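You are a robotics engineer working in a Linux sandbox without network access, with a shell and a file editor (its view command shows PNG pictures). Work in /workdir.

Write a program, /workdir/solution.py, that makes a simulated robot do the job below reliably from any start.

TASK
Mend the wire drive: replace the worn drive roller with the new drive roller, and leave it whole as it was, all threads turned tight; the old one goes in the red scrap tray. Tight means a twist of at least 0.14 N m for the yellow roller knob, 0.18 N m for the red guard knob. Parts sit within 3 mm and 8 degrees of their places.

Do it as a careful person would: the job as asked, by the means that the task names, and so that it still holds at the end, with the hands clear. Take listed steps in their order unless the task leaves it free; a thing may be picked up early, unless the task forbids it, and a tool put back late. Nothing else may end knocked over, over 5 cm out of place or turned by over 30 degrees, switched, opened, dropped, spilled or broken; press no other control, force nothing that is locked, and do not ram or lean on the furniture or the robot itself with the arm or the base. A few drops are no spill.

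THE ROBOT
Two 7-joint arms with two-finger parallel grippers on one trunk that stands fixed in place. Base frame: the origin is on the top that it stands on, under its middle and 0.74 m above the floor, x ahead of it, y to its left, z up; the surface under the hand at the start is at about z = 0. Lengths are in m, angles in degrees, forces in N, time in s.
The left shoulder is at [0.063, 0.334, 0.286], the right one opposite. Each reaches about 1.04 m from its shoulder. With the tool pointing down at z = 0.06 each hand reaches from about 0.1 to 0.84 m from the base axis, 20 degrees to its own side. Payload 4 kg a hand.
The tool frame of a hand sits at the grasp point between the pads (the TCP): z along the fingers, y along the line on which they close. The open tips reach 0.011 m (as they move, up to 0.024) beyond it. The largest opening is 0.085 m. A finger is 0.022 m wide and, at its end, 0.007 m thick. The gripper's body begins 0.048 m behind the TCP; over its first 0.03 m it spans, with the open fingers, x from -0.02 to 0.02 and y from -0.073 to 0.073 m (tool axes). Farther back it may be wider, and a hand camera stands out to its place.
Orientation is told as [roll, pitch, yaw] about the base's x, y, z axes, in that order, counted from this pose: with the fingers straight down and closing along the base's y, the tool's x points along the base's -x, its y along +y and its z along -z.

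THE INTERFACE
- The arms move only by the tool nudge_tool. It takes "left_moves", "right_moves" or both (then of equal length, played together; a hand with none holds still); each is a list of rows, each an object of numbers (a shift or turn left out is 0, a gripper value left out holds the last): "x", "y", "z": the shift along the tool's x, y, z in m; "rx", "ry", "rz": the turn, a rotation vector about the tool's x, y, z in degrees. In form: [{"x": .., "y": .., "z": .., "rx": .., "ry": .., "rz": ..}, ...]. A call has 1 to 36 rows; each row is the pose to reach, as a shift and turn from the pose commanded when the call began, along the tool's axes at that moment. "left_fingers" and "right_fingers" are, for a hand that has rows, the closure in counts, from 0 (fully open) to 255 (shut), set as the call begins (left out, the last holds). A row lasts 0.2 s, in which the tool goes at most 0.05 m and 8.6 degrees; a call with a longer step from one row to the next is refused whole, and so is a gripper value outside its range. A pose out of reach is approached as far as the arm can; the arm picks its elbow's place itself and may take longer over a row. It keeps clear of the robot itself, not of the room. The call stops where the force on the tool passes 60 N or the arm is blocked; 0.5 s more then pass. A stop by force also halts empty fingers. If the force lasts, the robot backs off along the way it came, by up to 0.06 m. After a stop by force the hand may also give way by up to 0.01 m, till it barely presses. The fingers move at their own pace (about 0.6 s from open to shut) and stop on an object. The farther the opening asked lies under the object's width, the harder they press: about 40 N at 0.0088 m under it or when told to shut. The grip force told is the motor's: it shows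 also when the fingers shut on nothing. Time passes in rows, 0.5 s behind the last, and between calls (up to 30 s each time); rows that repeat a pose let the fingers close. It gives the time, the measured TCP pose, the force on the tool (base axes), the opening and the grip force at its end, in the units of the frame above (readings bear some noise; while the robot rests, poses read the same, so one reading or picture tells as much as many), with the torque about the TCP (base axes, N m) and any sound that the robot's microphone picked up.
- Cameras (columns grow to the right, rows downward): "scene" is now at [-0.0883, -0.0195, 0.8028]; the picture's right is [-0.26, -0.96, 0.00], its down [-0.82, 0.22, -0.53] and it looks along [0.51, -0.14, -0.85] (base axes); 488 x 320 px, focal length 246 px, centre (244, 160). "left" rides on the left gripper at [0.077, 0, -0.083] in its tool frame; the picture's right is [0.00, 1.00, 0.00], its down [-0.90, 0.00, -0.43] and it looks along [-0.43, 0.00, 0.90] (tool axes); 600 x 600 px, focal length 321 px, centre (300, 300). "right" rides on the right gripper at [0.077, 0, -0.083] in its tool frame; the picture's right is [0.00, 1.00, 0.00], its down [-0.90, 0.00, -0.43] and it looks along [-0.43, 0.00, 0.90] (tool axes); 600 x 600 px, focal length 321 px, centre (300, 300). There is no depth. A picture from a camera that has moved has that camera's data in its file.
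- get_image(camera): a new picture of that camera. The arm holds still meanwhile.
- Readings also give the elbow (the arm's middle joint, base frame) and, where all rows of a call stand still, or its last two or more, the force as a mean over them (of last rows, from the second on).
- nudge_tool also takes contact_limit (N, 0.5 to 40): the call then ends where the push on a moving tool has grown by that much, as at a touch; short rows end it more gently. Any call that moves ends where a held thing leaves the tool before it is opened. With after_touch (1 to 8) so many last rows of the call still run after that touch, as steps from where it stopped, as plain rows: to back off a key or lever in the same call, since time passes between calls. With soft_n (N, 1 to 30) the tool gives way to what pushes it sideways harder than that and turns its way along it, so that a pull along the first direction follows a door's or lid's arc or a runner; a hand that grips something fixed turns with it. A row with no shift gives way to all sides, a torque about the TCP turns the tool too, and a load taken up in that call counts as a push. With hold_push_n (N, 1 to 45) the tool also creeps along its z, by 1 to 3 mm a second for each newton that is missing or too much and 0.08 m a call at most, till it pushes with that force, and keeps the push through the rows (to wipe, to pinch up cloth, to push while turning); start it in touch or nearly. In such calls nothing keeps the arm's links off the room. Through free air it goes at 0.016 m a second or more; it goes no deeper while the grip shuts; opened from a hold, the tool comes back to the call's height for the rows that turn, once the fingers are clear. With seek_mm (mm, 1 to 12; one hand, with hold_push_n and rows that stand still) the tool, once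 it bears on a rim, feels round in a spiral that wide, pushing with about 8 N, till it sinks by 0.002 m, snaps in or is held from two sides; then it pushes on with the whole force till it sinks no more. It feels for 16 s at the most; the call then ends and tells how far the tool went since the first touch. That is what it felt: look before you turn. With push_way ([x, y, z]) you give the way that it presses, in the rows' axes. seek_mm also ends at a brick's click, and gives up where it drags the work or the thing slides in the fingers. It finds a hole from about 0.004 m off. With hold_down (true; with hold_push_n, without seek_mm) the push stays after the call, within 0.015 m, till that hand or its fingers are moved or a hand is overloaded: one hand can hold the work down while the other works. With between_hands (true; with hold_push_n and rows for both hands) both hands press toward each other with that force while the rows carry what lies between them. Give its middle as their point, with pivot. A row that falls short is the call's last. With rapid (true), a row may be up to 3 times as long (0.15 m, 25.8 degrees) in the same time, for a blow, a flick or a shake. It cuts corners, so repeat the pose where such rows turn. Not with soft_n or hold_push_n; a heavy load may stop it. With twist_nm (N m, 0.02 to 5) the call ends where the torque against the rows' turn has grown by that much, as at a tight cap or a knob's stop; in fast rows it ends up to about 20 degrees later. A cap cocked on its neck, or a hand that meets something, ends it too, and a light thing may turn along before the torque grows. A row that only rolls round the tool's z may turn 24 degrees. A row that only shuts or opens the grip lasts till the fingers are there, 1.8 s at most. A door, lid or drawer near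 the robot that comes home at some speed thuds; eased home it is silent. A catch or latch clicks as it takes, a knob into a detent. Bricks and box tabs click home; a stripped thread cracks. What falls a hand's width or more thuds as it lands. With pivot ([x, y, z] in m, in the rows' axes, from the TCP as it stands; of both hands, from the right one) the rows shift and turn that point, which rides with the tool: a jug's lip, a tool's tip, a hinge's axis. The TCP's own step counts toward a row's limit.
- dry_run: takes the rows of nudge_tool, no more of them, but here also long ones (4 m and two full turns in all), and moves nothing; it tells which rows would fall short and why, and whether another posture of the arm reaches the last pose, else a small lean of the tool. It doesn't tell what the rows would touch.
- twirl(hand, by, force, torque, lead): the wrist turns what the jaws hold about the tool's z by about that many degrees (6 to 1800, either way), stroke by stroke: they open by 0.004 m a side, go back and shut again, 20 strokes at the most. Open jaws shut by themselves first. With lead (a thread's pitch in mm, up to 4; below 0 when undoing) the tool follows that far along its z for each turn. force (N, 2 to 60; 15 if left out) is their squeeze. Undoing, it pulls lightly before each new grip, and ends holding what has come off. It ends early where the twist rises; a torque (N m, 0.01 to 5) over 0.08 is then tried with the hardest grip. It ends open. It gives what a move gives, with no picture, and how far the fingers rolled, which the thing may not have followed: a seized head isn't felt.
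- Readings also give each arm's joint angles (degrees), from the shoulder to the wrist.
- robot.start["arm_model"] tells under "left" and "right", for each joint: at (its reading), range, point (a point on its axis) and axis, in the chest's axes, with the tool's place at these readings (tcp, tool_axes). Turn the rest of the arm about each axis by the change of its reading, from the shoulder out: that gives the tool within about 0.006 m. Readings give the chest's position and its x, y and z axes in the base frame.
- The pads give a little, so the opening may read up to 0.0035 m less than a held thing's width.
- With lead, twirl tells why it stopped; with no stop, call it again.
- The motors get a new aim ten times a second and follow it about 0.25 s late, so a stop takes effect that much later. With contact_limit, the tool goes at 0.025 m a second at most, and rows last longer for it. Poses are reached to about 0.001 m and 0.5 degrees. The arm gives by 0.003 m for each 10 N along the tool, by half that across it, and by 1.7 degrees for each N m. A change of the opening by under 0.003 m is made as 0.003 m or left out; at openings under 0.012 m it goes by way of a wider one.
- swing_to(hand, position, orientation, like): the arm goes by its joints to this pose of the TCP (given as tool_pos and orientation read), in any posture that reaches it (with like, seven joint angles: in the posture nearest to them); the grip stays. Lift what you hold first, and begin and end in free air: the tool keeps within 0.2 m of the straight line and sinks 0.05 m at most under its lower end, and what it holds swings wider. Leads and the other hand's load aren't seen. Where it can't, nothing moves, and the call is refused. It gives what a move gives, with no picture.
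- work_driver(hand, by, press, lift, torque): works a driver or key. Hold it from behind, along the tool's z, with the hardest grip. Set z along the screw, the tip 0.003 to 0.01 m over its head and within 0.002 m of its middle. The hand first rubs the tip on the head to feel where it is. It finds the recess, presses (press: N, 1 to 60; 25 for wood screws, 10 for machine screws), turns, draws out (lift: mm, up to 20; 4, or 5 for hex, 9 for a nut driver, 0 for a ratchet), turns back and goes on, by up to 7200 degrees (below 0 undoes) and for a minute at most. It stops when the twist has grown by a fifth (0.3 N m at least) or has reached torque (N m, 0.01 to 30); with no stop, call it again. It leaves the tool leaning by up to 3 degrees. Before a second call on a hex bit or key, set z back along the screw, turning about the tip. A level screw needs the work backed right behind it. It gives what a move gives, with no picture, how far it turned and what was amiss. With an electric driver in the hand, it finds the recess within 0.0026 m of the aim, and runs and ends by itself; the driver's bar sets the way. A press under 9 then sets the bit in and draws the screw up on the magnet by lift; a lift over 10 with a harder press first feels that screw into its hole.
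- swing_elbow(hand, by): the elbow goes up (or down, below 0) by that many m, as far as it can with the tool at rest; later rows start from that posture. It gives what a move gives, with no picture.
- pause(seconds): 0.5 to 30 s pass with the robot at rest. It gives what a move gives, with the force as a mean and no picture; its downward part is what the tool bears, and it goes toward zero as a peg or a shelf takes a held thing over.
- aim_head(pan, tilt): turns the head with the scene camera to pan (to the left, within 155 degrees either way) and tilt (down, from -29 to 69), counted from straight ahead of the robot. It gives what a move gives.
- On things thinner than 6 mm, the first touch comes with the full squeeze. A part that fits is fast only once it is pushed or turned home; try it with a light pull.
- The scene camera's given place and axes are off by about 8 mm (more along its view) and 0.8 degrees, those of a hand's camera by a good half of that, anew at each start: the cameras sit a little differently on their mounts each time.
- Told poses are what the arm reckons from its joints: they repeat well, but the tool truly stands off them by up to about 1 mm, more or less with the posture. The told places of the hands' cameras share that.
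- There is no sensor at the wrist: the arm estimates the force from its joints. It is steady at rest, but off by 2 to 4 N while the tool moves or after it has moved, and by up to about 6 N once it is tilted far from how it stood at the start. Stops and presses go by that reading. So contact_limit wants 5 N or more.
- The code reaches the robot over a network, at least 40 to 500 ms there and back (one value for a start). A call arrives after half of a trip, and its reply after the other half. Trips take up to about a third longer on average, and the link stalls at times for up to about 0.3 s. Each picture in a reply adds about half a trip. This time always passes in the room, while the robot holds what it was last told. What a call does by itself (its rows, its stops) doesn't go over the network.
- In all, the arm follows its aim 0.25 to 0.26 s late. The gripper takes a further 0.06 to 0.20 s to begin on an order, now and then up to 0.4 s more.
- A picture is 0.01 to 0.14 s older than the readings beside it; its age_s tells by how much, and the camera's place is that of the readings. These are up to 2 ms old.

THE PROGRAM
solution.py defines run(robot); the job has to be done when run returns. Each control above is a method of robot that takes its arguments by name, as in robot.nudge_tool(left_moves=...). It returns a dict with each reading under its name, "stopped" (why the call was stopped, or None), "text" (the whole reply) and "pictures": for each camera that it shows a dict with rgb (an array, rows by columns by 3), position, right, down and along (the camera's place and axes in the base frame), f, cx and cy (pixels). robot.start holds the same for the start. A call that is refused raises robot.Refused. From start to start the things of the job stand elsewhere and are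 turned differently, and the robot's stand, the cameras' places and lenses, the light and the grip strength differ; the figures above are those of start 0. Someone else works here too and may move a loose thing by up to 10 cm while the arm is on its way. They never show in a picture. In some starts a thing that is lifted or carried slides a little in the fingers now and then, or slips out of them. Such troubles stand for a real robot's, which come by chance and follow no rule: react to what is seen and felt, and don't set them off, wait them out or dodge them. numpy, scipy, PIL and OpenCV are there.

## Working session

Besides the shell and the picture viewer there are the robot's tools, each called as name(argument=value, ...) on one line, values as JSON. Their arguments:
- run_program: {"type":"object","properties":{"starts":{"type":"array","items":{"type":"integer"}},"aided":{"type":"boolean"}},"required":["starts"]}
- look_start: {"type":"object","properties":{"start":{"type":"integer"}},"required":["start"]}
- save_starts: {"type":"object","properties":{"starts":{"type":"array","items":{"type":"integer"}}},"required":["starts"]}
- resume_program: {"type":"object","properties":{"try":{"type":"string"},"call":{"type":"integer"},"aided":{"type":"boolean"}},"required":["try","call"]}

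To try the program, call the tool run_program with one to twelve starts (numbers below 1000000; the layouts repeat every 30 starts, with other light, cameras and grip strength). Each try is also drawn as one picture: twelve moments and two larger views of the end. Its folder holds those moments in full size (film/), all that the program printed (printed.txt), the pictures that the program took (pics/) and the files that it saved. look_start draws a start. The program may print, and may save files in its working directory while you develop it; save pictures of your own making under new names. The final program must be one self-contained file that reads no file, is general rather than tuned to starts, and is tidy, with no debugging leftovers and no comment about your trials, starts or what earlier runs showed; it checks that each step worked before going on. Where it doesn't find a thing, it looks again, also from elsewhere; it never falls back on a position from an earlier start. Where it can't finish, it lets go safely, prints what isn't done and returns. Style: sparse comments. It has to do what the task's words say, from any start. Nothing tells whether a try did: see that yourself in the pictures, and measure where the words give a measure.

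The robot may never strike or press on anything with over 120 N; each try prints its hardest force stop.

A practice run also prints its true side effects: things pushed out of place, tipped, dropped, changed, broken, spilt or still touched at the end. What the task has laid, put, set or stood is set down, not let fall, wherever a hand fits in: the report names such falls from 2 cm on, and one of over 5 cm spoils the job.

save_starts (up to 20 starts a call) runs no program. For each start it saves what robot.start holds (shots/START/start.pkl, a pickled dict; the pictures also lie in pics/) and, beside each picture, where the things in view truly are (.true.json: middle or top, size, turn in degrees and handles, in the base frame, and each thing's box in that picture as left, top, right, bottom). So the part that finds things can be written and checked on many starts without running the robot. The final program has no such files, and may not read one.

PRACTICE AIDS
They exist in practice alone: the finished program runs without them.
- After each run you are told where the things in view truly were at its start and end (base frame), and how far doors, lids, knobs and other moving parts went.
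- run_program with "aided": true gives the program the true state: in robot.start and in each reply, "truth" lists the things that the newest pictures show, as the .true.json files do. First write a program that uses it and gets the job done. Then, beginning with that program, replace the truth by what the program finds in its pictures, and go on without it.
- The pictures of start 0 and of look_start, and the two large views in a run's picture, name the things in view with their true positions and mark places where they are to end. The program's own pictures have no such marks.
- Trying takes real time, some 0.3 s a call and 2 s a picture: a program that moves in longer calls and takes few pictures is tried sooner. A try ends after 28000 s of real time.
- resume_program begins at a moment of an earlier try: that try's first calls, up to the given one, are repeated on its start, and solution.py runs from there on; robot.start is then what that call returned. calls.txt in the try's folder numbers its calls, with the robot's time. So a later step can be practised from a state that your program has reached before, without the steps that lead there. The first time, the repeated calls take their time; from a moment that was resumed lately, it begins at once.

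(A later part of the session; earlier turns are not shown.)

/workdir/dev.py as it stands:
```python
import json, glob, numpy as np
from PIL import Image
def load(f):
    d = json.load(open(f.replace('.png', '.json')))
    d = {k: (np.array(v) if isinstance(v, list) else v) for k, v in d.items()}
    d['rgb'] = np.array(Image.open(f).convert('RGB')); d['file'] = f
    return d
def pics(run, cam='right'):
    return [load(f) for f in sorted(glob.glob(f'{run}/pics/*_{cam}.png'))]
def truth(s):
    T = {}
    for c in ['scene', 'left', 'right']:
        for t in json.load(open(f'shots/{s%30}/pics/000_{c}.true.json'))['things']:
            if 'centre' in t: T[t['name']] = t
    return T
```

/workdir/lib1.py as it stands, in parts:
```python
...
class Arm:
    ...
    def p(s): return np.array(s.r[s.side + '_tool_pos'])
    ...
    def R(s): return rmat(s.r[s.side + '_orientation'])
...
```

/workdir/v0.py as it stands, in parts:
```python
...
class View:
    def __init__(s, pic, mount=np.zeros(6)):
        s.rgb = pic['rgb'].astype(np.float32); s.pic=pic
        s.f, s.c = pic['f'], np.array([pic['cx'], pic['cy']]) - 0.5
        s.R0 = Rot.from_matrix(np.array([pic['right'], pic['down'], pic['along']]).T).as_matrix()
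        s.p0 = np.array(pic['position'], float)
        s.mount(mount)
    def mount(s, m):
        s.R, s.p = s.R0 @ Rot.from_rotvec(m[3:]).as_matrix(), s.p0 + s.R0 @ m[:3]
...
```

View /workdir/view/a.png

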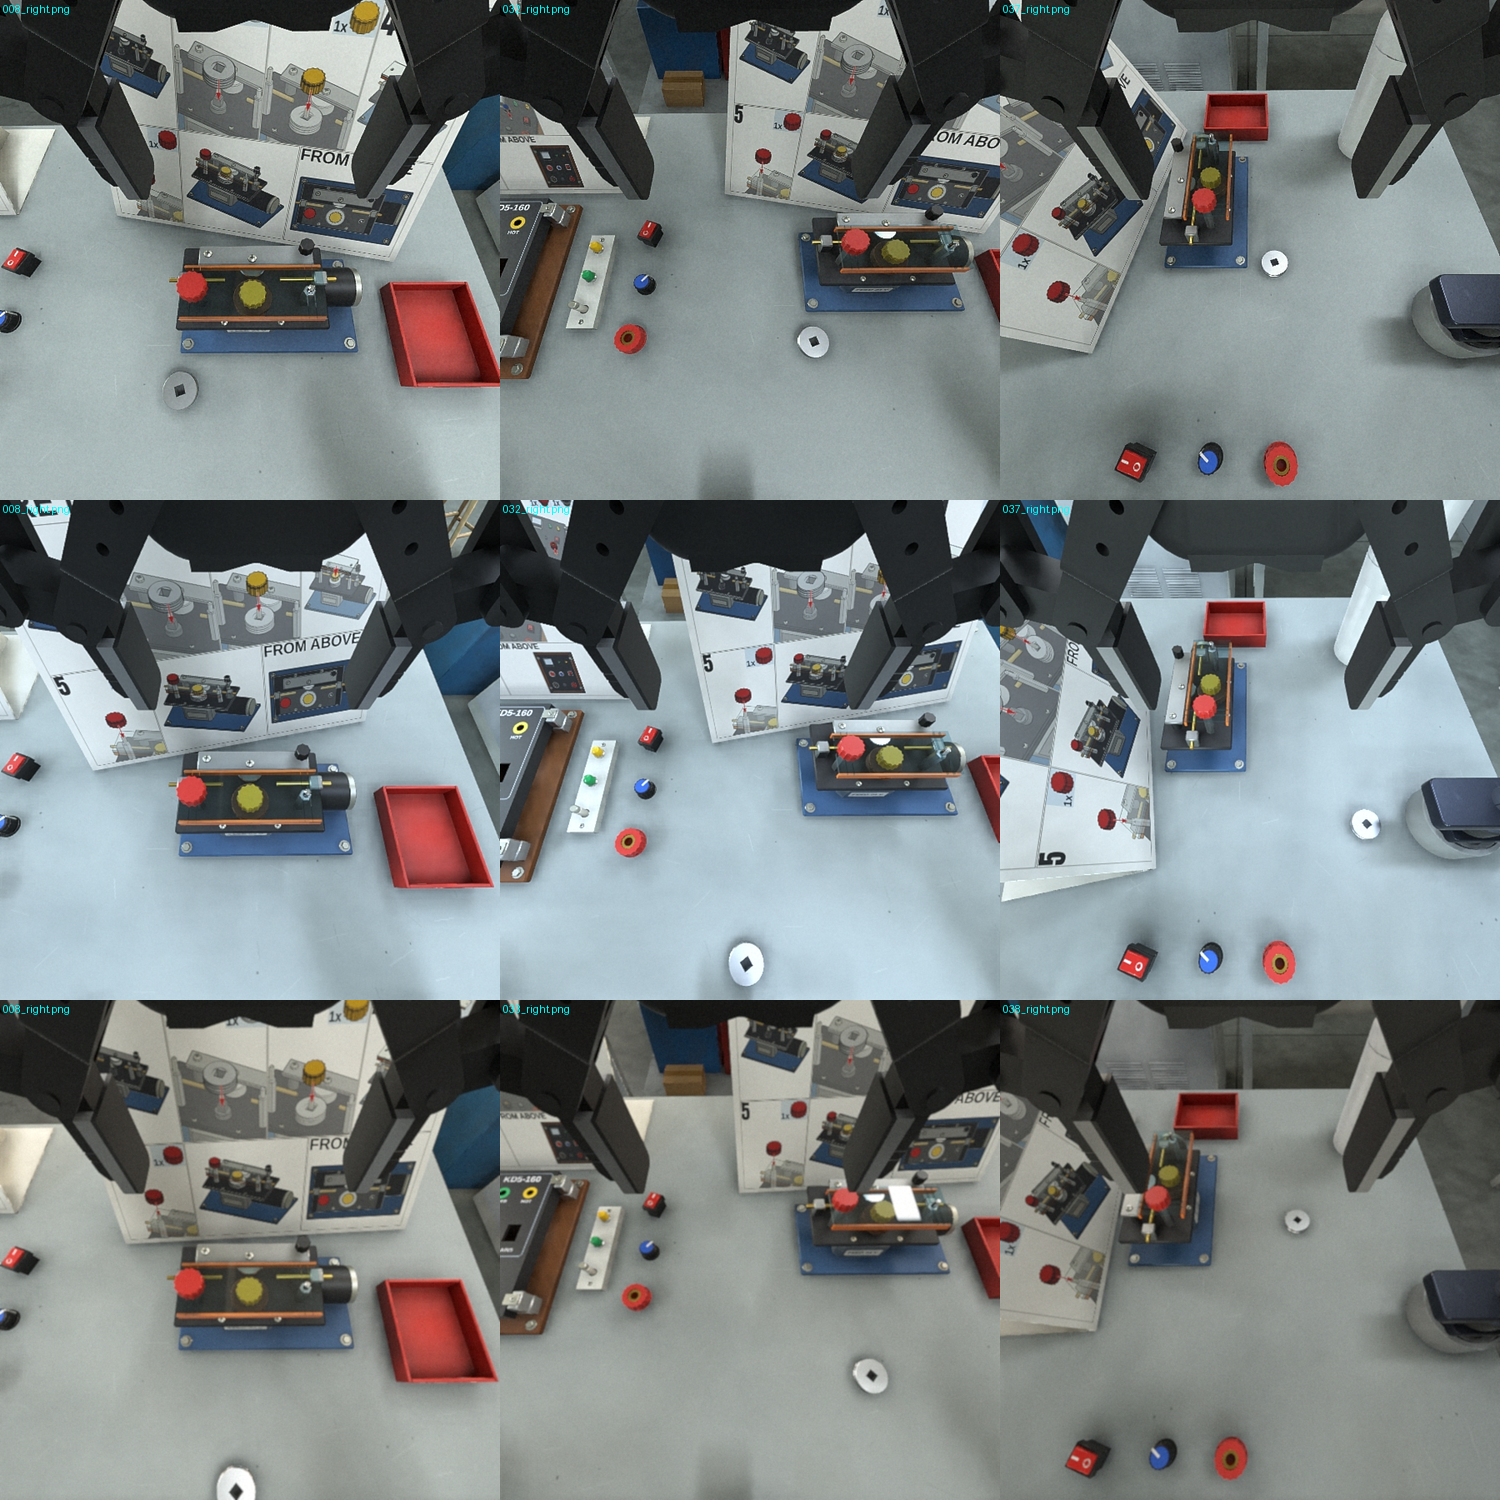

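View /workdir/view/b.png

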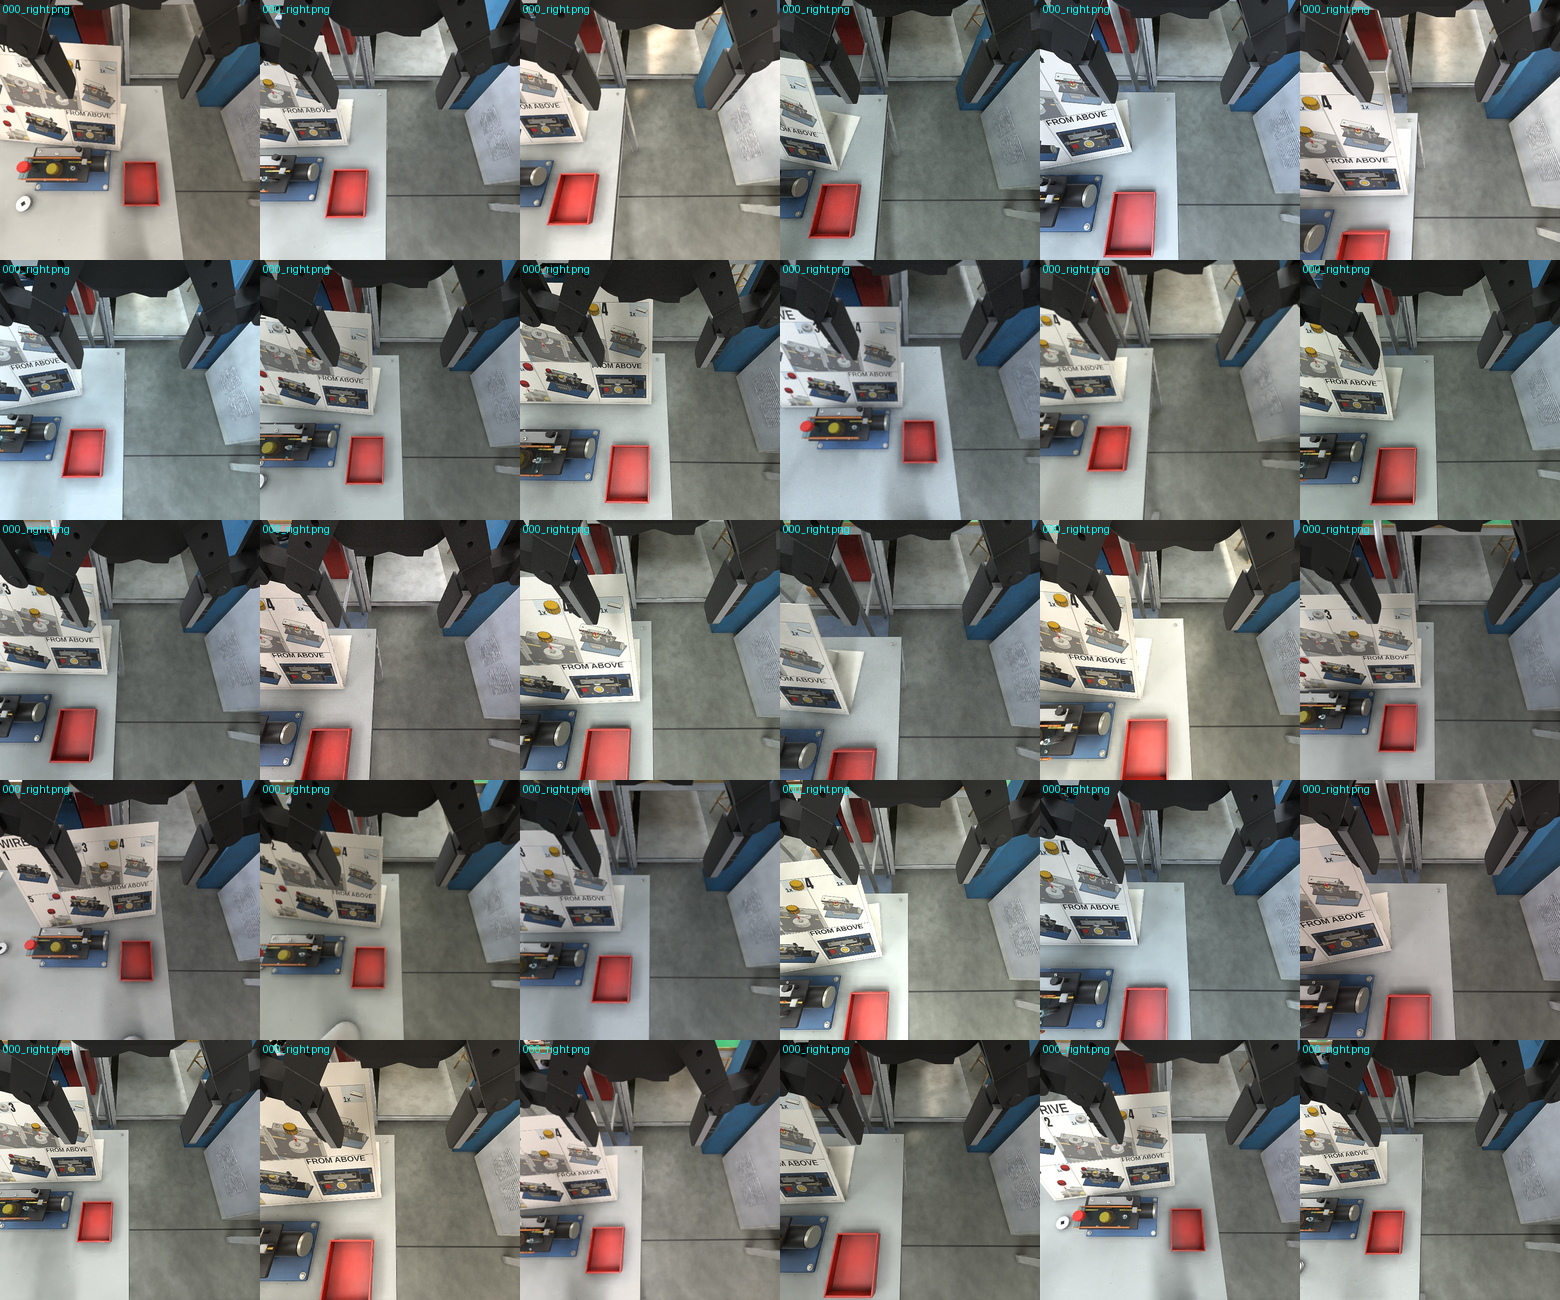

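```bash
cd /workdir && cat > src/10_vision.py <<'EOF'
import cv2
import numpy as np
from scipy.ndimage import distance_transform_edt, gaussian_filter1d, maximum_filter
from scipy.spatial.transform import Rotation

UP = np.array([0.0, 0.0, 1.0])
DOWN = np.diag([-1.0, 1.0, -1.0])
MM, DEG = 0.001, np.pi / 180


def turn(vector):
    return Rotation.from_rotvec(vector).as_matrix()


def about_z(degrees):
    return turn(UP * degrees * DEG)


def wrap(angle, period=360.0):
    return (angle + period / 2) % period - period / 2


def unit(vectors):
    return vectors / np.maximum(np.linalg.norm(vectors, axis=-1, keepdims=True), 1e-12)


def apart(a, b):
    return np.linalg.norm((np.asarray(a) - b)[..., :2], axis=-1)


class Pose:
    def __init__(self, p, R=None):
        self.p = np.array(p, float)
        self.R = np.eye(3) if R is None else R

    def __matmul__(self, other):
        return Pose(self.apply(other.p), self.R @ other.R)

    def apply(self, points):
        return np.asarray(points) @ self.R.T + self.p

    def inverse(self):
        return Pose(-self.R.T @ self.p, self.R.T)

    def shifted(self, by):
        return Pose(self.p + by, self.R)

    def at_height(self, z):
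        return Pose([self.p[0], self.p[1], z], self.R)

    def varied(self, by, axes=np.eye(3)):
        return Pose(self.p + axes @ by[:3], turn(axes @ by[3:]) @ self.R)

    @property
    def yaw(self):
        return np.arctan2(self.R[1, 0] - self.R[0, 1], self.R[0, 0] + self.R[1, 1]) / DEG

    @property
    def tilt(self):
        return np.arccos(np.clip(self.R[2, 2], -1, 1)) / DEG


class Camera:
    """What has been learnt about the hand camera: the error of its mount and its colour cast."""

    def __init__(self, picture):
        self.mount = np.zeros(6)
        self.gain = 170 / np.median(picture["rgb"][:200].reshape(-1, 3), axis=0).astype(np.float32)


class View:
    """One picture of the hand camera."""
    FINGER_ROW = 335

    def __init__(self, picture, camera):
        self.rgb = picture["rgb"] * camera.gain
        self.f = picture["f"]
        self.centre = np.array([picture["cx"], picture["cy"]]) - 0.5
        axes = np.array([picture["right"], picture["down"], picture["along"]]).T
        self.told = Pose(picture["position"], Rotation.from_matrix(axes).as_matrix())
        self.correct(camera.mount)

    def correct(self, mount):
        self.eye = self.told.varied(mount, self.told.R)

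    def project(self, points):
        q = (points - self.eye.p) @ self.eye.R
        return self.f * q[..., :2] / np.maximum(q[..., 2:], 1e-3) + self.centre

    def on_level(self, pixel, z):
        ray = self.eye.R @ np.append((np.asarray(pixel) - self.centre) / self.f, 1.0)
        return self.eye.p + ray * (z - self.eye.p[2]) / min(ray[2], -1e-3)

    def scale(self, point):
        return self.f / max((point - self.eye.p) @ self.eye.R[:, 2], 1e-3)

    def inside(self, pixels):
        return ((pixels > 3) & (pixels < np.array(self.rgb.shape[1::-1]) - 4)).all(-1)

    def sample(self, pixels):
        pixels = np.clip(pixels, -1e4, 1e4).astype(np.float32)
        return cv2.remap(self.rgb, pixels[..., 0], pixels[..., 1], cv2.INTER_LINEAR,
                         borderMode=cv2.BORDER_REPLICATE)

    def plan(self, points):
        """The colours at a grid of points, and where they are in view and clear of the fingers."""
        pixels = self.project(points)
        return self.sample(pixels), self.inside(pixels) & (pixels[..., 1] < self.FINGER_ROW)


def grid(middle, half, pitch, z):
    steps = np.arange(-round(half / pitch), round(half / pitch) + 1) * pitch
    return np.stack(np.meshgrid(middle[0] + steps, middle[1] + steps, [z], indexing="ij"), -1)[:, :, 0]


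def correlate(image, stencil):
    stencil = (stencil / stencil.sum()).astype(np.float32)
    return cv2.filter2D(image.astype(np.float32), -1, stencil, borderType=cv2.BORDER_CONSTANT)


def peaks(score, least, count):
    found = np.argwhere((score == maximum_filter(score, 15)) & (score > least))
    return sorted(map(tuple, found), key=lambda at: -score[at])[:count]


def circle(count):
    angles = (np.arange(count) + 0.5) * 2 * np.pi / count
    return np.stack([np.cos(angles), np.sin(angles), 0 * angles], -1)


def image_normals(view, pose, points, tangents, outwards):
    at = view.project(pose.apply(points))
    along = view.project(pose.apply(points + 1e-4 * tangents)) - at
    normals = unit(along[:, ::-1] * [-1, 1])
    out = view.project(pose.apply(points + 1e-4 * outwards)) - at
    return normals * np.where((normals * out).sum(1) < 0, -1, 1)[:, None]


def redness(c):
    return c[..., 0] - np.maximum(c[..., 1], c[..., 2]) - 1.5 * np.maximum(c[..., 1] - c[..., 2], 0)


def yellowness(c):
    return np.minimum(c[..., 0], c[..., 1]) - c[..., 2] - np.maximum(0.7 * c[..., 0] - c[..., 1], 0)


def orangeness(c):
    return np.minimum(c[..., 0] - c[..., 1], 2 * (c[..., 1] - c[..., 2]))


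def share(channel, colours):
    return channel(colours) / (colours.max(-1) + 20)


class Shape:
    """A part's outline. Its origin is the middle of its underside."""
    channel = None
    roughness = 0.15 * MM

    def edges(self, view, pose, reach):
        """The outline's points, with the nearest edge in the picture within reach of each."""
        points, normals = self.outline(view, pose)
        pixels = view.project(pose.apply(points))
        reach = max(reach * view.scale(pose.p), 1.5)
        steps = np.arange(-reach - 2, reach + 2.01, 0.25)
        colours = view.sample(pixels[:, None] + normals[:, None] * steps[None, :, None])
        if self.channel:
            slope = -4 * gaussian_filter1d(self.channel(colours), 3, axis=1, order=1)
        else:
            slope = 2.3 * np.linalg.norm(gaussian_filter1d(colours, 3, axis=1, order=1), axis=-1)
        slope, steps = slope[:, 7:-7], steps[7:-7]
        inner = slope[:, 1:-1]
        crest = (inner >= slope[:, :-2]) & (inner >= slope[:, 2:]) & (inner > 3)
        rank = crest * np.sqrt(np.abs(inner)) * (1 - 0.4 * (steps[1:-1] / reach) ** 2)
        row, k = np.arange(len(points)), rank.argmax(1) + 1
        a, b, c = slope[row, k - 1], slope[row, k], slope[row, k + 1]
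        offsets = steps[k] + 0.25 * np.clip(0.5 * (a - c) / np.minimum(a - 2 * b + c, -1e-6), -1, 1)
        found = (rank.max(1) > 0) & view.inside(pixels)
        weights = found / np.hypot(0.4, self.roughness * view.scale(pose.p))
        return points, normals * weights[:, None], pixels + normals * offsets[:, None]

    def fit(self, views, pose, slack, reach=3 * MM, axes=np.eye(3)):
        """The pose that suits the views, within the slack of each shift and turn."""
        change = np.zeros(6)
        for within in (reach, reach / 2, 1 * MM, 0.8 * MM):
            edges = [self.edges(view, pose.varied(change, axes), within) for view in views]
            change = solve(lambda x: np.concatenate([misses(view, pose.varied(x, axes), found)
                                                     for view, found in zip(views, edges)]), change, slack)
        return pose.varied(change, axes)

    def match(self, view, pose):
        """How much of the outline, from 0 to 1, the picture shows at this pose."""
        edges = self.edges(view, pose, 1.5 * MM)
        return np.mean(edges[1].any(1) / (1 + (misses(view, pose, edges) / 2) ** 4))


def misses(view, pose, edges):
    points, normals, targets = edges
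    return ((view.project(pose.apply(points)) - targets) * normals).sum(1)


def solve(residuals, x, slack):
    """Robust least squares that keeps each unknown near zero by its slack."""
    slack = np.maximum(slack, 1e-7)
    for _ in range(3):
        r = residuals(x)
        J = np.stack([(residuals(x + step) - r) / 0.01 for step in 0.01 * np.diag(slack)], 1)
        weights = 0.25 / (1 + (r / 1.5) ** 2)
        x = x - slack * np.linalg.solve(J.T @ (weights[:, None] * J) + np.eye(len(x)),
                                        J.T @ (weights * r) + x / slack)
    return x


class Knob(Shape):
    RINGS = np.array([[0.0131, 0.005], [0.0131, 0.015], [0.0126, 0.0168]])
    SPOKES = circle(84)
    roughness = 0.35 * MM

    def __init__(self, channel):
        self.channel = channel

    def outline(self, view, pose):
        rings = np.array([self.SPOKES * radius + UP * z for radius, z in self.RINGS])
        normals = image_normals(view, pose, rings[1], np.cross(UP, self.SPOKES), self.SPOKES)
        outermost = (view.project(pose.apply(rings)) * normals).sum(-1).argmax(0)
        return rings[outermost, np.arange(len(normals))], normals

    def candidates(self, view, near, radius):
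        mask = (share(self.channel, view.rgb) > 0.3).astype(np.uint8)
        mask = cv2.morphologyEx(mask, cv2.MORPH_OPEN, np.ones((5, 5), np.uint8))
        _, _, stats, centres = cv2.connectedComponentsWithStats(mask)
        for area, centre in zip(stats[1:, cv2.CC_STAT_AREA], centres[1:]):
            point = view.on_level(centre, near[2] + 0.011)
            size = area / (np.pi * (0.014 * view.scale(point)) ** 2)
            if 0.4 < size < 2 and apart(point, near) < radius:
                yield Pose(point).at_height(near[2])


class Guard(Shape):
    """The guard's two orange rails, along y."""
    INNER, OUTER, LENGTH, BOTTOM, TOP = 0.0241, 0.0270, 0.0679, 0.0005, 0.008
    channel = staticmethod(orangeness)

    def outline(self, view, pose):
        half = np.array([self.OUTER - self.INNER, 2 * self.LENGTH, self.TOP - self.BOTTOM]) / 2
        eye, axes = pose.inverse().apply(view.eye.p), np.eye(3)
        points, tangents, outwards = [], [], []
        for side in (-1, 1):
            middle = np.array([side * (self.INNER + self.OUTER), 0, self.TOP + self.BOTTOM]) / 2
            for k, count in enumerate((5, 24, 6)):
                i, j = (k + 1) % 3, (k + 2) % 3
                for a, b in ((1, 1), (1, -1), (-1, 1), (-1, -1)):
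                    edge = middle + a * half[i] * axes[i] + b * half[j] * axes[j]
                    if (a * (eye - edge)[i] > 0) != (b * (eye - edge)[j] > 0):
                        spread = np.linspace(-1, 1, count) * (0.95 if k == 1 else 0.5) * half[k]
                        points += [edge + s * axes[k] for s in spread]
                        tangents += [axes[k]] * count
                        outwards += [a * axes[i] + b * axes[j]] * count
        points = np.array(points)
        return points, image_normals(view, pose, points, np.array(tangents), np.array(outwards))

    def candidates(self, view, near, radius):
        points = grid(near, radius + 0.08, 2 * MM, near[2] + 0.004)
        colours = view.plan(points)[0]
        orange = np.clip(share(orangeness, colours) * 5, 0, 1) * view.inside(view.project(points))
        best, yaws = [], np.arange(-90, 90, 3)
        for yaw in yaws:
            x, y, _ = np.moveaxis(np.abs(grid((0, 0), 0.078, 2 * MM, 0) @ about_z(yaw)), -1, 0)
            along = y < self.LENGTH
            best.append(correlate(orange, along & (np.abs(x - 0.0255) < 0.002))
                        - correlate(orange, along & (np.abs(np.abs(x - 0.0255) - 0.009) < 0.002)))
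        for at in peaks(np.max(best, 0), 0.3, 2):
            yield Pose(points[at], about_z(yaws[np.array(best)[:, at[0], at[1]].argmax()])).at_height(near[2])


class Roller(Shape):
    """The rim and the square hole of a roller's upper face."""
    RADIUS, HOLE, TOP = 0.0197, 0.0053, 0.012
    SPOKES = circle(56)
    SIDES = np.repeat([[1.0, 0, 0], [0, 1, 0], [-1, 0, 0], [0, -1, 0]], 10, axis=0)
    SQUARE = SIDES + np.tile(np.linspace(-0.75, 0.75, 10), 4)[:, None] * np.cross(UP, SIDES)

    def __init__(self, worn):
        self.worn = worn

    def outline(self, view, pose):
        points = np.vstack([self.SPOKES * self.RADIUS, self.SQUARE * self.HOLE]) + UP * self.TOP
        outwards = np.vstack([self.SPOKES, self.SIDES])
        return points, image_normals(view, pose, points, np.cross(UP, outwards), outwards)

    def squared(self, view, pose):
        """The pose turned about its axis so that its hole lies as in the picture."""
        def contrast(turned):
            bands = np.array([self.SQUARE * (self.HOLE + d) + UP * self.TOP for d in (-0.8 * MM, 0.8 * MM)])
            within, without = view.sample(view.project(turned.apply(bands)))
            return np.sqrt(np.linalg.norm(within - without, axis=-1)).sum()
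        return max((pose @ Pose(0 * UP, about_z(yaw)) for yaw in range(-45, 45, 3)), key=contrast)

    def candidates(self, view, near, radius):
        points = grid(near, radius + 0.02, MM, near[2] + self.TOP)
        colours = view.plan(points)[0]
        seen = view.inside(view.project(points))
        r = apart(grid((0, 0), 0.018, MM, 0), 0 * UP)
        hole, face = r < 0.0045, (r > 0.009) & (r < 0.017)
        grey = np.log(colours.mean(-1) + 10)
        level = correlate(grey, face)
        spread = np.sqrt(np.maximum(correlate(grey ** 2, face) - level ** 2, 0))
        brown = correlate((colours[..., 0] - colours[..., 2]) / (colours.max(-1) + 20), face)
        suits = (brown > 0.2) if self.worn else (np.abs(brown) < 0.2)
        score = (level - correlate(grey, hole) - 2 * spread) * suits * (correlate(seen, face) > 0.99)
        for at in peaks(score, 0.05, 5):
            yield self.squared(view, Pose(points[at]).at_height(near[2]))


RED, YELLOW, GUARD = Knob(redness), Knob(yellowness), Guard()
WORN, NEW = Roller(worn=True), Roller(worn=False)
LYING = np.array([5 * MM, 5 * MM, 0, 0, 0, 5 * DEG])


def sightings(shape, view, near, radius):
    """The likely poses of a part that lies at the height of the point near, the best first."""
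    poses = [shape.fit([view], pose, LYING) for pose in shape.candidates(view, near, radius)]
    rated = sorted(((shape.match(view, pose), pose) for pose in poses), key=lambda pair: -pair[0])
    return [(match, pose) for match, pose in rated if match > 0.3]
EOF
cat > t4.py <<'EOF'
import sys,time; sys.path.insert(0,'.')
exec(open('src/10_vision.py').read())
from dev import *
import pickle
np.set_printoptions(precision=1,suppress=True,linewidth=170)
m=pickle.load(open('mounts.pkl','rb'))
for s in (3,6,10,17,22):
    T=truth(s); P=pics(f'runs/011_start{s}')
    cam=Camera(P[1]); cam.mount=m[s]
    print(s,cam.gain)
    for i in (1,2,3,6,8,11,12,13,14):
        v=View(P[i],cam); t=time.time(); out=[]
        for name,sh,z in (('red guard knob',RED,.114),('yellow roller knob',YELLOW,.088),('clear roller guard',GUARD,.102),('new drive roller',NEW,0)):
            c=np.array(T[name]['centre']); near=np.array([.3,-.05,z])
            out.append(name[:3]+' '+' '.join(f"{q:.2f}{(p.p-c)[:2]*1e3}"+(f"{wrap(p.yaw-T[name]['yaw'],90):.1f}" if sh in(GUARD,NEW) else '') for q,p in sightings(sh,v,near,.3)))
        print('  ',i,' | '.join(out),f'{time.time()-t:.1f}s')
EOF
python t4.py
```

```text
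3 [1. 1. 1.]
   1 red 0.98[1.3 0.2] | yel 0.85[1.5 0. ] | cle 0.93[1.4 0.1]-0.0 0.48[52.5  0.1]0.0 | new 0.87[1.  0.9]4.2 0.49[ 174.5 -157.9]3.4 0.48[ 298.7 -103. ]43.2 0.47[329.2 -92.9]-27.3 1.4s
   2 red 0.97[1.6 0. ] | yel 0.95[ 1.6 -0.2] | cle 0.92[1.5 0.2]0.0 0.45[52.6  0.3]-0.1 | new 0.93[1.2 0.8]-2.0 0.45[ 352.3 -116.7]-37.9 0.45[127.8  -3.8]-8.1 0.36[ 187.6 -185.8]-14.6 0.35[ 315.2 -123.3]25.4 1.3s
   3 red 0.93[1.5 0.1] | yel 0.95[ 1.7 -0.1] | cle 0.77[1.6 0.3]0.0 0.44[-49.5   0.2]-0.0 | new 0.87[1.3 0.9]2.5 0.36[301.7  82.8]-27.2 1.4s
   6 red 0.98[1.3 0. ] 0.36[-276.7  144.6] 0.31[-27.  172.6] | yel  | cle 0.87[ 1.4 -0.1]-0.1 0.43[-49.8   0.2]-0.1 | new 0.91[2.  0.4]0.9 0.54[ 103.  -180.4]-20.7 0.44[ 115.9 -102.3]-42.0 1.4s
   8 red 0.96[ 1.4 -0.1] | yel 0.97[ 1.4 -0.3] | cle 0.94[1.5 0.1]-0.0 0.43[-49.9  -4.7]0.0 | new 0.94[1.4 0.8]0.7 0.44[ 316.2 -142.3]35.4 0.41[ 288.6 -141.3]26.7 0.33[ 155.9 -207.4]8.7 1.4s
   11 red 0.98[1.2 0.4] 0.64[-96.5 221.8] | yel 0.98[1.3 0.2] | cle 0.93[1.3 0.7]0.1 0.42[52.3 -0.1]-0.5 | new 0.93[0.9 1. ]-1.3 0.48[134.  313.6]-30.9 0.45[ 188.  -203.6]-7.5 0.35[ 91.6 315.2]2.2 1.4s
   12 red 0.99[1.2 0.5] | yel 0.95[1.6 0.7] | cle 0.92[1.5 0.4]-0.2 0.49[52.6  0.2]-0.2 | new 0.92[0.5 1.2]1.9 0.44[331.1 -67.7]-22.7 0.42[178.6  21.7]-18.5 0.40[ 178.3 -132.1]10.9 0.30[ 103.1 -170. ]-14.4 1.4s
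   13 red 0.98[1.7 0.5] 0.54[-74.9 242.5] 0.30[189.9  54.4] | yel 0.96[1.8 0.4] | cle 0.90[2.1 0.5]0.0 0.49[-49.1   0.3]-0.1 | new 0.98[1.9 1.2]2.2 0.46[ 320.3 -164.1]-41.8 0.40[ 183. -142.]-5.4 0.39[ 168.1 -227.5]16.1 1.5s
   14 red 0.33[3.7 2.4] | yel  | cle 0.69[1.6 0. ]-0.1 0.50[-49.5   0.1]-0.1 | new 0.92[1.7 0.9]1.6 1.4s
6 [1.  0.9 0.8]
   1 red 0.98[-1.4 -0.1] | yel 0.91[-1.  -0.2] | cle 0.85[-1.3 -0. ]-0.2 0.46[49.8 -0.2]-0.2 | new 0.48[ 297.7 -246.9]19.6 0.45[ 423.4 -149.6]41.7 0.44[ 448.4 -133.8]-25.3 0.40[447.5 154.3]6.8 0.34[418.8 129.5]-28.8 1.5s
   2 red 0.97[-1.4  0.1] 0.31[130.   86.2] | yel 0.97[-1.3 -0. ] | cle 0.92[-1.5  0.3]-0.0 0.46[49.6  0.4]0.0 | new 0.43[250.7 -90.4]-28.7 0.42[ 469.4 -153. ]-37.9 0.38[ 439.7 -165.9]40.8 0.32[ 309.6 -269.9]-39.3 1.5s
   3 red 0.94[-1.4 -0. ] | yel 0.94[-1.3 -0.5] | cle 0.76[-1.5  0.2]-0.1 0.50[-52.6   0.3]-0.1 | new 0.34[ 408.6 -301.4]-26.8 1.5s
   6 red 0.97[-1.3  0. ] 0.49[-294.2  141.1] 0.33[-31.  174.8] | yel 0.74[-1.8 -0.2] | cle 0.83[-1.5  0. ]-0.3 0.40[-52.7   0.5]-0.3 | new 0.87[-0.1  0.3]-1.5 0.39[ 225.2 -264.6]-31.9 0.39[206.2 136.3]-3.5 1.4s
   8 red 0.95[-1.3  0.1] | yel 0.94[-1.2 -0.1] | cle 0.97[-1.2  0.4]-0.1 0.49[-52.4   0.5]-0.1 | new 0.86[-0.6  1.4]-0.1 0.38[ 277.5 -293.8]-12.1 0.34[ 433.1 -178.7]-44.0 1.5s
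   11 red 0.97[-1.6 -0.5] 0.72[-99.3 222.3] 0.35[130.4  90.1] | yel 0.98[-1.4 -0.7] | cle 0.89[-1.5  0. ]0.1 0.43[49.5  0.3]0.1 | new 0.95[-1.6  0.6]-0.4 0.40[ 310.9 -294.8]-16.9 0.36[431.   68.7]23.8 0.33[213.5 227.5]-21.9 1.4s
   12 red 0.99[-1.4 -0. ] | yel 0.92[-1.2  0.5] | cle 0.93[-1.3 -0.2]-0.1 0.48[49.6 -0.3]-0.1 | new 0.48[ 424.9 -130.9]-35.5 0.44[300.9 -66.2]-30.2 0.44[ 303.4 -223.3]-10.7 0.40[ 451.1 -109.7]-28.7 0.38[421.5 153.7]-20.4 1.4s
   13 red 0.95[-1.5 -0.1] 0.73[-77.4 243.4] 0.30[134.   92.9] | yel 0.96[-1.7 -0. ] | cle 0.92[-1.2  0.2]-0.2 0.49[-52.5   0.5]-0.4 | new 0.91[-1.1  1. ]1.6 0.39[ 289.7 -314.4]2.1 0.34[299.5  11.5]-24.2 1.4s
   14 red 0.42[-132.8  -50.2] | yel  | cle  | new 0.95[-1.   0.3]-0.3 1.3s
10 [1. 1. 1.]
   1 red 0.97[-2. -0.] | yel 0.81[-1.7 -0.1] | cle 0.71[-1.8 -0.2]0.1 0.42[-52.8  -0.1]0.1 | new 0.44[393.6 -59.5]31.8 0.42[267. -91.]-3.6 0.33[294.4 124.3]-19.9 0.32[ 193.7 -117.6]42.3 1.4s
   2 red 0.97[-1.8  0.1] | yel 0.96[-1.7 -0.4] | cle 0.86[-2.   0.2]0.0 0.47[-53.    0.2]-0.1 | new 0.39[294.8 125.7]10.3 0.35[410.7 -79.5]15.2 0.32[252.4  66.6]44.1 0.30[217.5  65.3]32.2 1.4s
   3 red 0.92[-1.8  0.2] | yel 0.91[-1.7 -0.3] | cle 0.71[-1.8  0.2]-0.1 0.48[-52.8   0.4]-0.1 | new  1.4s
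   6 red 0.95[-1.7  0. ] 0.33[-29.8 174.2] | yel  | cle 0.71[-1.9 -0.3]-0.5 0.33[-53.1   0.1]-0.6 | new 0.91[-0.8  0.7]1.1 0.30[193.3  48.1]-42.4 1.4s
   8 red 0.93[-1.7  0. ] | yel 0.93[-1.8 -0.1] | cle 0.95[-1.7  0.3]-0.2 0.50[-53.    0.3]-0.2 | new 0.94[-2.4  0.8]0.7 0.31[294.1 123.6]-34.7 0.30[ 230.9 -162.2]19.2 1.5s
   11 red 0.87[-2.7 -0.6] 0.66[-115.   220.2] | yel  | cle 0.67[-2.4 -0.1]-0.0 0.40[-53.7  -0.5]-0.4 | new 0.88[-3.1 -0.5]0.5 0.38[228.1 383.7]-7.6 0.37[ 296.5 -140.6]-13.7 0.31[183.3 385.1]-1.1 1.5s
   12 red 0.99[-1.8 -0.7] | yel 0.92[-1.7 -0.2] | cle 0.81[-1.7 -0.8]-0.1 0.39[49.4 -0.7]-0.3 | new 0.92[-2.2  0. ]0.6 0.46[405.9 -40.1]22.8 0.39[286.8 -64.7]-34.6 0.39[294.1 126.5]14.6 1.4s
   13 red 0.93[-2.3  0. ] 0.53[-92.5 243.2] | yel 0.87[-2.   0.3] | cle 0.71[-2.   0.5]-0.1 0.40[-53.    0.3]-0.4 | new 0.94[-2.2  1. ]-1.6 0.50[ 226.3 -183.7]-33.2 0.46[ 398.4 -113.9]-7.9 0.39[294.8 121.7]6.8 1.5s
   14 red  | yel  | cle  | new 0.88[-1.8  0.5]-2.9 1.4s
17 [1.2 1.2 1.2]
   1 red 0.98[-0.6 -0.9] | yel 0.88[-0.2 -0.7] | cle 0.89[-0.5 -0.8]0.1 0.49[50.5 -0.8]0.0 | new 0.93[-0.2 -0.6]-1.4 0.51[241.2 -81.8]-43.6 0.42[ 316.2 -233.5]35.8 0.40[ 342.9 -226.2]36.7 0.37[ 224.5 -204.9]40.5 1.4s
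   2 red 0.98[-0.7 -0.8] 0.30[124.5 -11.6] | yel 0.95[-0.5 -0.6] | cle 0.90[-0.6 -0.4]0.1 0.47[50.3 -0.1]0.1 | new 0.84[-0.  -0.7]3.2 0.39[176.5 -50.7]-27.7 0.36[ 236.4 -235.6]-33.0 0.31[423.4  37.3]-34.0 1.5s
   3 red 0.95[-0.7 -0.9] | yel 0.96[-0.5 -0.6] | cle 0.67[-0.4 -0.7]0.1 0.41[-51.4  -0.8]0.0 | new  1.5s
   6 red 0.97[ 0.  -0.6] 0.31[-30.3 168.5] | yel 0.66[-0.4 -0.6] | cle 0.81[-0.1 -0.7]-0.1 0.38[-51.1  -0.7]-0.1 | new 0.89[ 1.5 -1.4]-0.1 0.39[ 154.5 -224.4]-44.9 0.36[134.  175.3]37.6 1.5s
   8 red 0.97[-0.3 -0.7] | yel 0.98[-0.2 -0.5] | cle 0.95[-0.  -0.3]0.1 0.40[-51.3  -6.3]0.1 | new 0.90[ 0.7 -0.6]-1.7 0.37[ 205.  -254.5]33.3 1.5s
   11 red 0.98[-0.8  0. ] 0.53[-83.4 220.6] | yel 0.98[-0.6  0.3] | cle 0.80[-0.6  0.6]0.3 0.41[50.5  0.9]0.2 | new 0.96[-0.2 -0.4]-0.7 0.36[ 339.2 -271.5]23.0 0.32[ 223.8 -249.5]42.4 1.6s
   12 red 0.98[-0.7 -1.1] | yel 0.79[-0.4 -0.2] | cle 0.90[-0.3 -0.4]0.0 0.48[-51.4  -0.5]0.1 | new 0.97[-0.6 -0.4]-1.7 0.47[ 328.3 -199.4]-39.4 0.43[ 444.5 -271.1]39.8 0.38[367.6  81.8]-23.2 0.37[343.1  64.2]-37.9 1.5s
   13 red 0.99[-0.1  0.4] 0.48[-61.5 240.2] | yel 0.96[-0.2  0.3] | cle 0.99[0.2 0.5]0.1 0.51[51.2  0.6]-0.0 | new 0.96[ 0.9 -0.1]-1.1 0.34[ 203.2 -271.5]29.5 0.34[ 334.6 -144.1]-3.7 1.6s
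   14 red 0.79[-1.   0.1] | yel  | cle  | new 0.94[ 0.4 -0.4]3.6 1.4s
22 [1.  0.9 0.9]
   1 red 0.97[-1.1  0.9] | yel 0.93[-1.1  0.9] | cle 0.96[-1.1  0.9]-0.2 0.49[-52.2   1.1]-0.2 | new 0.89[-1.3  1.5]0.2 0.47[346.1 -83.7]21.3 0.42[ 157.7 -184. ]-19.3 0.39[316.5 -97.8]-0.6 0.30[  84.8 -210. ]21.8 1.5s
   2 red 0.98[-0.9  1. ] | yel 0.98[-0.9  0.9] | cle 0.96[-1.   1.2]-0.1 0.47[50.   1.2]-0.1 | new 0.88[-1.   1.6]0.5 0.48[111.6 -28.8]29.1 0.34[ 334.4 -115.4]-13.5 0.31[ 169.1 -211.8]-2.9 1.5s
   3 red 0.95[-0.9  0.9] | yel 0.97[-0.9  0.9] | cle 0.85[-0.9  1.1]-0.1 0.50[-51.9   1.1]-0.1 | new 0.83[-1.   1.4]0.4 0.37[ 168.4 -257. ]24.4 1.6s
   6 red 0.96[-0.6  0.9] 0.34[-29.4 175. ] | yel 0.72[-1.1  0.7] | cle 0.89[-0.9  0.8]-0.3 0.43[-52.    1.1]-0.2 | new 0.90[-0.7  1.2]0.4 0.41[  84.2 -202.2]22.1 1.5s
   8 red 0.98[-1.1  1. ] | yel 0.99[-1.2  0.9] | cle 0.94[-1.2  1.1]-0.3 0.48[-52.5   1.3]-0.4 | new 0.92[-1.2  1.4]0.9 0.41[ 84.7 -66.3]0.1 0.37[ 329.9 -131.6]-35.2 0.34[ 304.5 -134.7]-7.0 1.6s
   11 red 1.00[-1.3  0.8] 0.74[-99.3 209.7] 0.36[181.1  82.6] | yel 1.00[-1.1  0.8] | cle 0.96[-1.2  1.1]-0.1 0.47[49.8  1.2]-0.1 | new 0.93[-1.3  1.3]0.8 0.48[ 355.2 -117.3]11.0 0.48[ 325.2 -124.1]-12.7 0.39[ 56.9 198.7]6.6 0.33[ 170.3 -213.7]36.3 1.6s
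   12 red 0.99[-0.9  0.8] 0.44[191.3  66.9] | yel 0.99[-1.   1.3] | cle 0.94[-0.8  0.9]-0.3 0.55[50.4  0.6]-0.3 | new 0.96[-1.   1.4]1.3 0.50[219.6  83.6]26.0 0.43[ 164.1 -146.4]-43.9 0.36[157.7   7.3]-4.6 0.33[ 254.  -246.2]9.3 1.5s
   13 red 1.00[-1.   0.9] | yel 1.00[-1.1  0.7] | cle 0.91[-1.   0.9]-0.2 0.49[-52.1   1. ]-0.2 | new 0.94[-1.2  1.1]0.6 0.38[ 331.7 -141.4]43.2 0.38[ 307.  -141.6]-3.8 0.32[ 149.2 -236.2]-42.5 1.5s
   14 red  | yel 0.87[-1.4  1. ] | cle 0.76[-1.4  1.1]-0.1 0.50[-52.4   1.3]-0.2 | new 0.93[-1.1  1.2]0.9 1.4s
```

```bash
cd /workdir && cat >> src/10_vision.py <<'EOF'


# The drive, in its own frame: z along the roller's shaft, y toward the threaded post.
SEATS = {RED: Pose([0, 0.055, 0.114]), GUARD: Pose([0, 0, 0.102]), YELLOW: Pose([0, 0, 0.088]),
         WORN: Pose([0, 0, 0.076]), NEW: Pose([0, 0, 0.076])}


def find_drive(view):
    """The drive's frame, from a red and a yellow knob that stand as on the guard."""
    def seen(shape, near, radius):
        return [pose for match, pose in sightings(shape, view, near + UP * SEATS[shape].p[2], radius) if match > 0.5]

    for red in seen(RED, view.eye.p * [1, 1, 0], 0.4):
        for yellow in seen(YELLOW, red.at_height(0).p, 0.07):
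            way = red.p - yellow.p
            if abs(apart(red.p, yellow.p) - SEATS[RED].p[1]) < 0.008:
                drive = Pose(yellow.p, about_z(np.arctan2(-way[0], way[1]) / DEG)).at_height(0)
                if any(abs(wrap(guard.yaw - drive.yaw, 180)) < 10 for guard in seen(GUARD, drive.p, 0.02)):
                    return drive
    return None


def calibrate(camera, views, drive):
    """Finds the camera's mount and the drive's frame together, from views of the closed drive."""
    slack = np.array([6 * MM] * 3 + [1 * DEG] * 3 + [10 * MM] * 2 + [5 * DEG] + [0.5 * MM] * 2 + [0.5 * DEG])

    def arranged(x):
        for view in views:
            view.correct(x[:6])
        frame = drive.varied(np.r_[x[6:8], 0, 0, 0, x[8]])
        poses = {shape: frame @ SEATS[shape] for shape in (RED, YELLOW, GUARD)}
        poses[GUARD] = poses[GUARD].varied(np.r_[x[9:11], 0, 0, 0, x[11]])
        return frame, poses

    def blob_misses(x):
        poses = arranged(x)[1]
        return np.concatenate([view.project(poses[shape].p + 0.011 * UP) - pixel for view, shape, pixel in blobs])

    def edge_misses(x):
        poses = arranged(x)[1]
        return np.concatenate([misses(view, poses[shape], found) for view, shape, found in edges])

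    x = np.zeros(len(slack))
    blobs = [(view, shape, view.project(pose.p + 0.011 * UP)) for view in views for shape in (RED, YELLOW)
             for pose in shape.candidates(view, (drive @ SEATS[shape]).p, 0.025)]
    if len(blobs) < len(views):
        return None
    for blur in (10, 3, 1):
        x = solve(lambda x: blob_misses(x) / blur, x, slack)
    for reach in (2.5 * MM, 1.5 * MM, 1 * MM, 0.8 * MM):
        edges = [(view, shape, shape.edges(view, pose, reach))
                 for shape, pose in arranged(x)[1].items() for view in views]
        x = solve(edge_misses, x, slack)
    frame, poses = arranged(x)
    if np.median([shape.match(view, poses[shape]) for view, shape, _ in edges]) < 0.6:
        return None
    camera.mount = x[:6]
    return frame
EOF
cat > t5.py <<'EOF'
import sys,time; sys.path.insert(0,'.')
exec(open('src/10_vision.py').read())
from dev import *
import pickle
np.set_printoptions(precision=2,suppress=True,linewidth=170)
m=pickle.load(open('mounts.pkl','rb'))
for s in (3,6,10,17,22):
    T=truth(s); P=pics(f'runs/011_start{s}'); c=np.array(T['yellow roller knob']['centre'])
    print(s,m[s][:3]*1e3,m[s][3:]/DEG)
    for idx in (range(1,11),(1,2,3,4,7,5),(1,3,9,7,5),(1,3,4,5)):
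        cam=Camera(P[1]); t=time.time()
        d=find_drive(View(P[1],cam))
        if d is None: print('none'); continue
        f=calibrate(cam,[View(P[i],cam) for i in idx],d)
        print('  ',cam.mount[:3]*1e3,cam.mount[3:]/DEG,(d.p-c)[:2]*1e3,round(d.yaw,1),(f.p-c)[:2]*1e3,round(f.yaw,2),f'{time.time()-t:.1f}s')
P=pics('runs/004_start0'); print([(i,np.round(p['position'],2)) for i,p in enumerate(P)])
EOF
python t5.py
```

```text
3 [0.48 1.48 4.36] [0.3  0.37 0.3 ]
   [0.67 1.27 4.58] [0.27 0.3  0.32] [ 0.89 -2.57] 0.6 [1.41 0.05] -0.01 0.7s
   [0.69 1.32 4.5 ] [0.28 0.3  0.38] [ 0.89 -2.57] 0.6 [1.39 0.05] -0.05 0.5s
   [0.81 1.38 4.55] [0.3  0.25 0.42] [ 0.89 -2.57] 0.6 [1.36 0.04] -0.1 0.4s
   [0.62 1.26 4.54] [0.25 0.33 0.32] [ 0.89 -2.57] 0.6 [1.49 0.1 ] 0.05 0.4s
6 [ 1.93  2.79 -4.31] [-0.57 -0.18  0.26]
   [ 1.97  2.63 -3.99] [-0.58 -0.21  0.22] [-6.01 -1.43] 0.6 [-1.52 -0.04] -0.05 0.7s
   [ 1.41  2.61 -4.05] [-0.56 -0.03  0.09] [-6.01 -1.43] 0.6 [-1.44 -0.02] 0.15 0.5s
   [ 1.39  2.63 -3.92] [-0.56 -0.    0.11] [-6.01 -1.43] 0.6 [-1.48 -0.06] 0.13 0.4s
   [ 1.07  2.47 -3.86] [-0.62  0.1  -0.02] [-6.01 -1.43] 0.6 [-1.29 -0.03] 0.32 0.4s
10 [-1.53 -1.28  1.57] [0.43 0.06 0.44]
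   [-1.62 -1.29  1.95] [0.43 0.08 0.46] [1.6  0.77] 0.9 [-1.8  -0.11] -0.09 0.7s
   [-2.04 -1.37  1.98] [0.41 0.21 0.38] [1.6  0.77] 0.9 [-1.7  -0.03] 0.04 0.5s
   [-1.75 -1.36  1.99] [0.41 0.13 0.41] [1.6  0.77] 0.9 [-1.77 -0.07] -0.04 0.4s
   [-2.08 -1.36  2.11] [0.41 0.24 0.38] [1.6  0.77] 0.9 [-1.67  0.04] 0.08 0.4s
17 [2.64 2.09 9.07] [ 0.19  0.3  -0.36]
   [2.68 2.13 8.3 ] [ 0.12  0.27 -0.37] [-2.88 -4.57] 0.1 [-0.21 -0.9 ] 0.08 0.7s
   [2.73 2.18 8.37] [ 0.13  0.23 -0.32] [-2.88 -4.57] 0.1 [-0.26 -0.94] 0.03 0.5s
   [2.74 2.25 8.32] [ 0.15  0.23 -0.29] [-2.88 -4.57] 0.1 [-0.27 -0.89] -0.02 0.4s
   [2.77 2.24 8.28] [ 0.16  0.2  -0.3 ] [-2.88 -4.57] 0.1 [-0.26 -1.01] 0.02 0.4s
22 [ 1.7  -0.78 -4.93] [-0.16  0.03 -0.29]
   [ 1.72 -0.97 -5.05] [-0.22  0.02 -0.25] [-0.24 -0.69] -0.1 [-1.18  0.91] -0.25 0.6s
   [ 1.83 -1.09 -5.08] [-0.23  0.01 -0.31] [-0.24 -0.69] -0.1 [-1.14  0.94] -0.17 0.5s
   [ 1.56 -1.19 -5.09] [-0.27  0.07 -0.27] [-0.24 -0.69] -0.1 [-1.14  0.91] -0.24 0.4s
   [ 2.2  -0.84 -5.18] [-0.14 -0.1  -0.04] [-0.24 -0.69] -0.1 [-1.42  0.92] -0.44 0.4s
[(0, array([ 0.26, -0.31,  0.46])), (1, array([ 0.25, -0.12,  0.38])), (2, array([ 0.25, -0.08,  0.3 ])), (3, array([0.31, 0.02, 0.28])), (4, array([ 0.31, -0.1 ,  0.28])), (5, array([ 0.31, -0.2 ,  0.28])), (6, array([ 0.29, -0.2 ,  0.25])), (7, array([ 0.29, -0.08,  0.25])), (8, array([ 0.29, -0.05,  0.25])), (9, array([ 0.28, -0.12,  0.28])), (10, array([ 0.25, -0.12,  0.24])), (11, array([ 0.2 , -0.12,  0.21])), (12, array([ 0.19, -0.12,  0.2 ])), (13, array([ 0.32, -0.19,  0.25])), (14, array([ 0.32, -0.04,  0.25])), (15, array([ 0.22, -0.04,  0.28]))]
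```

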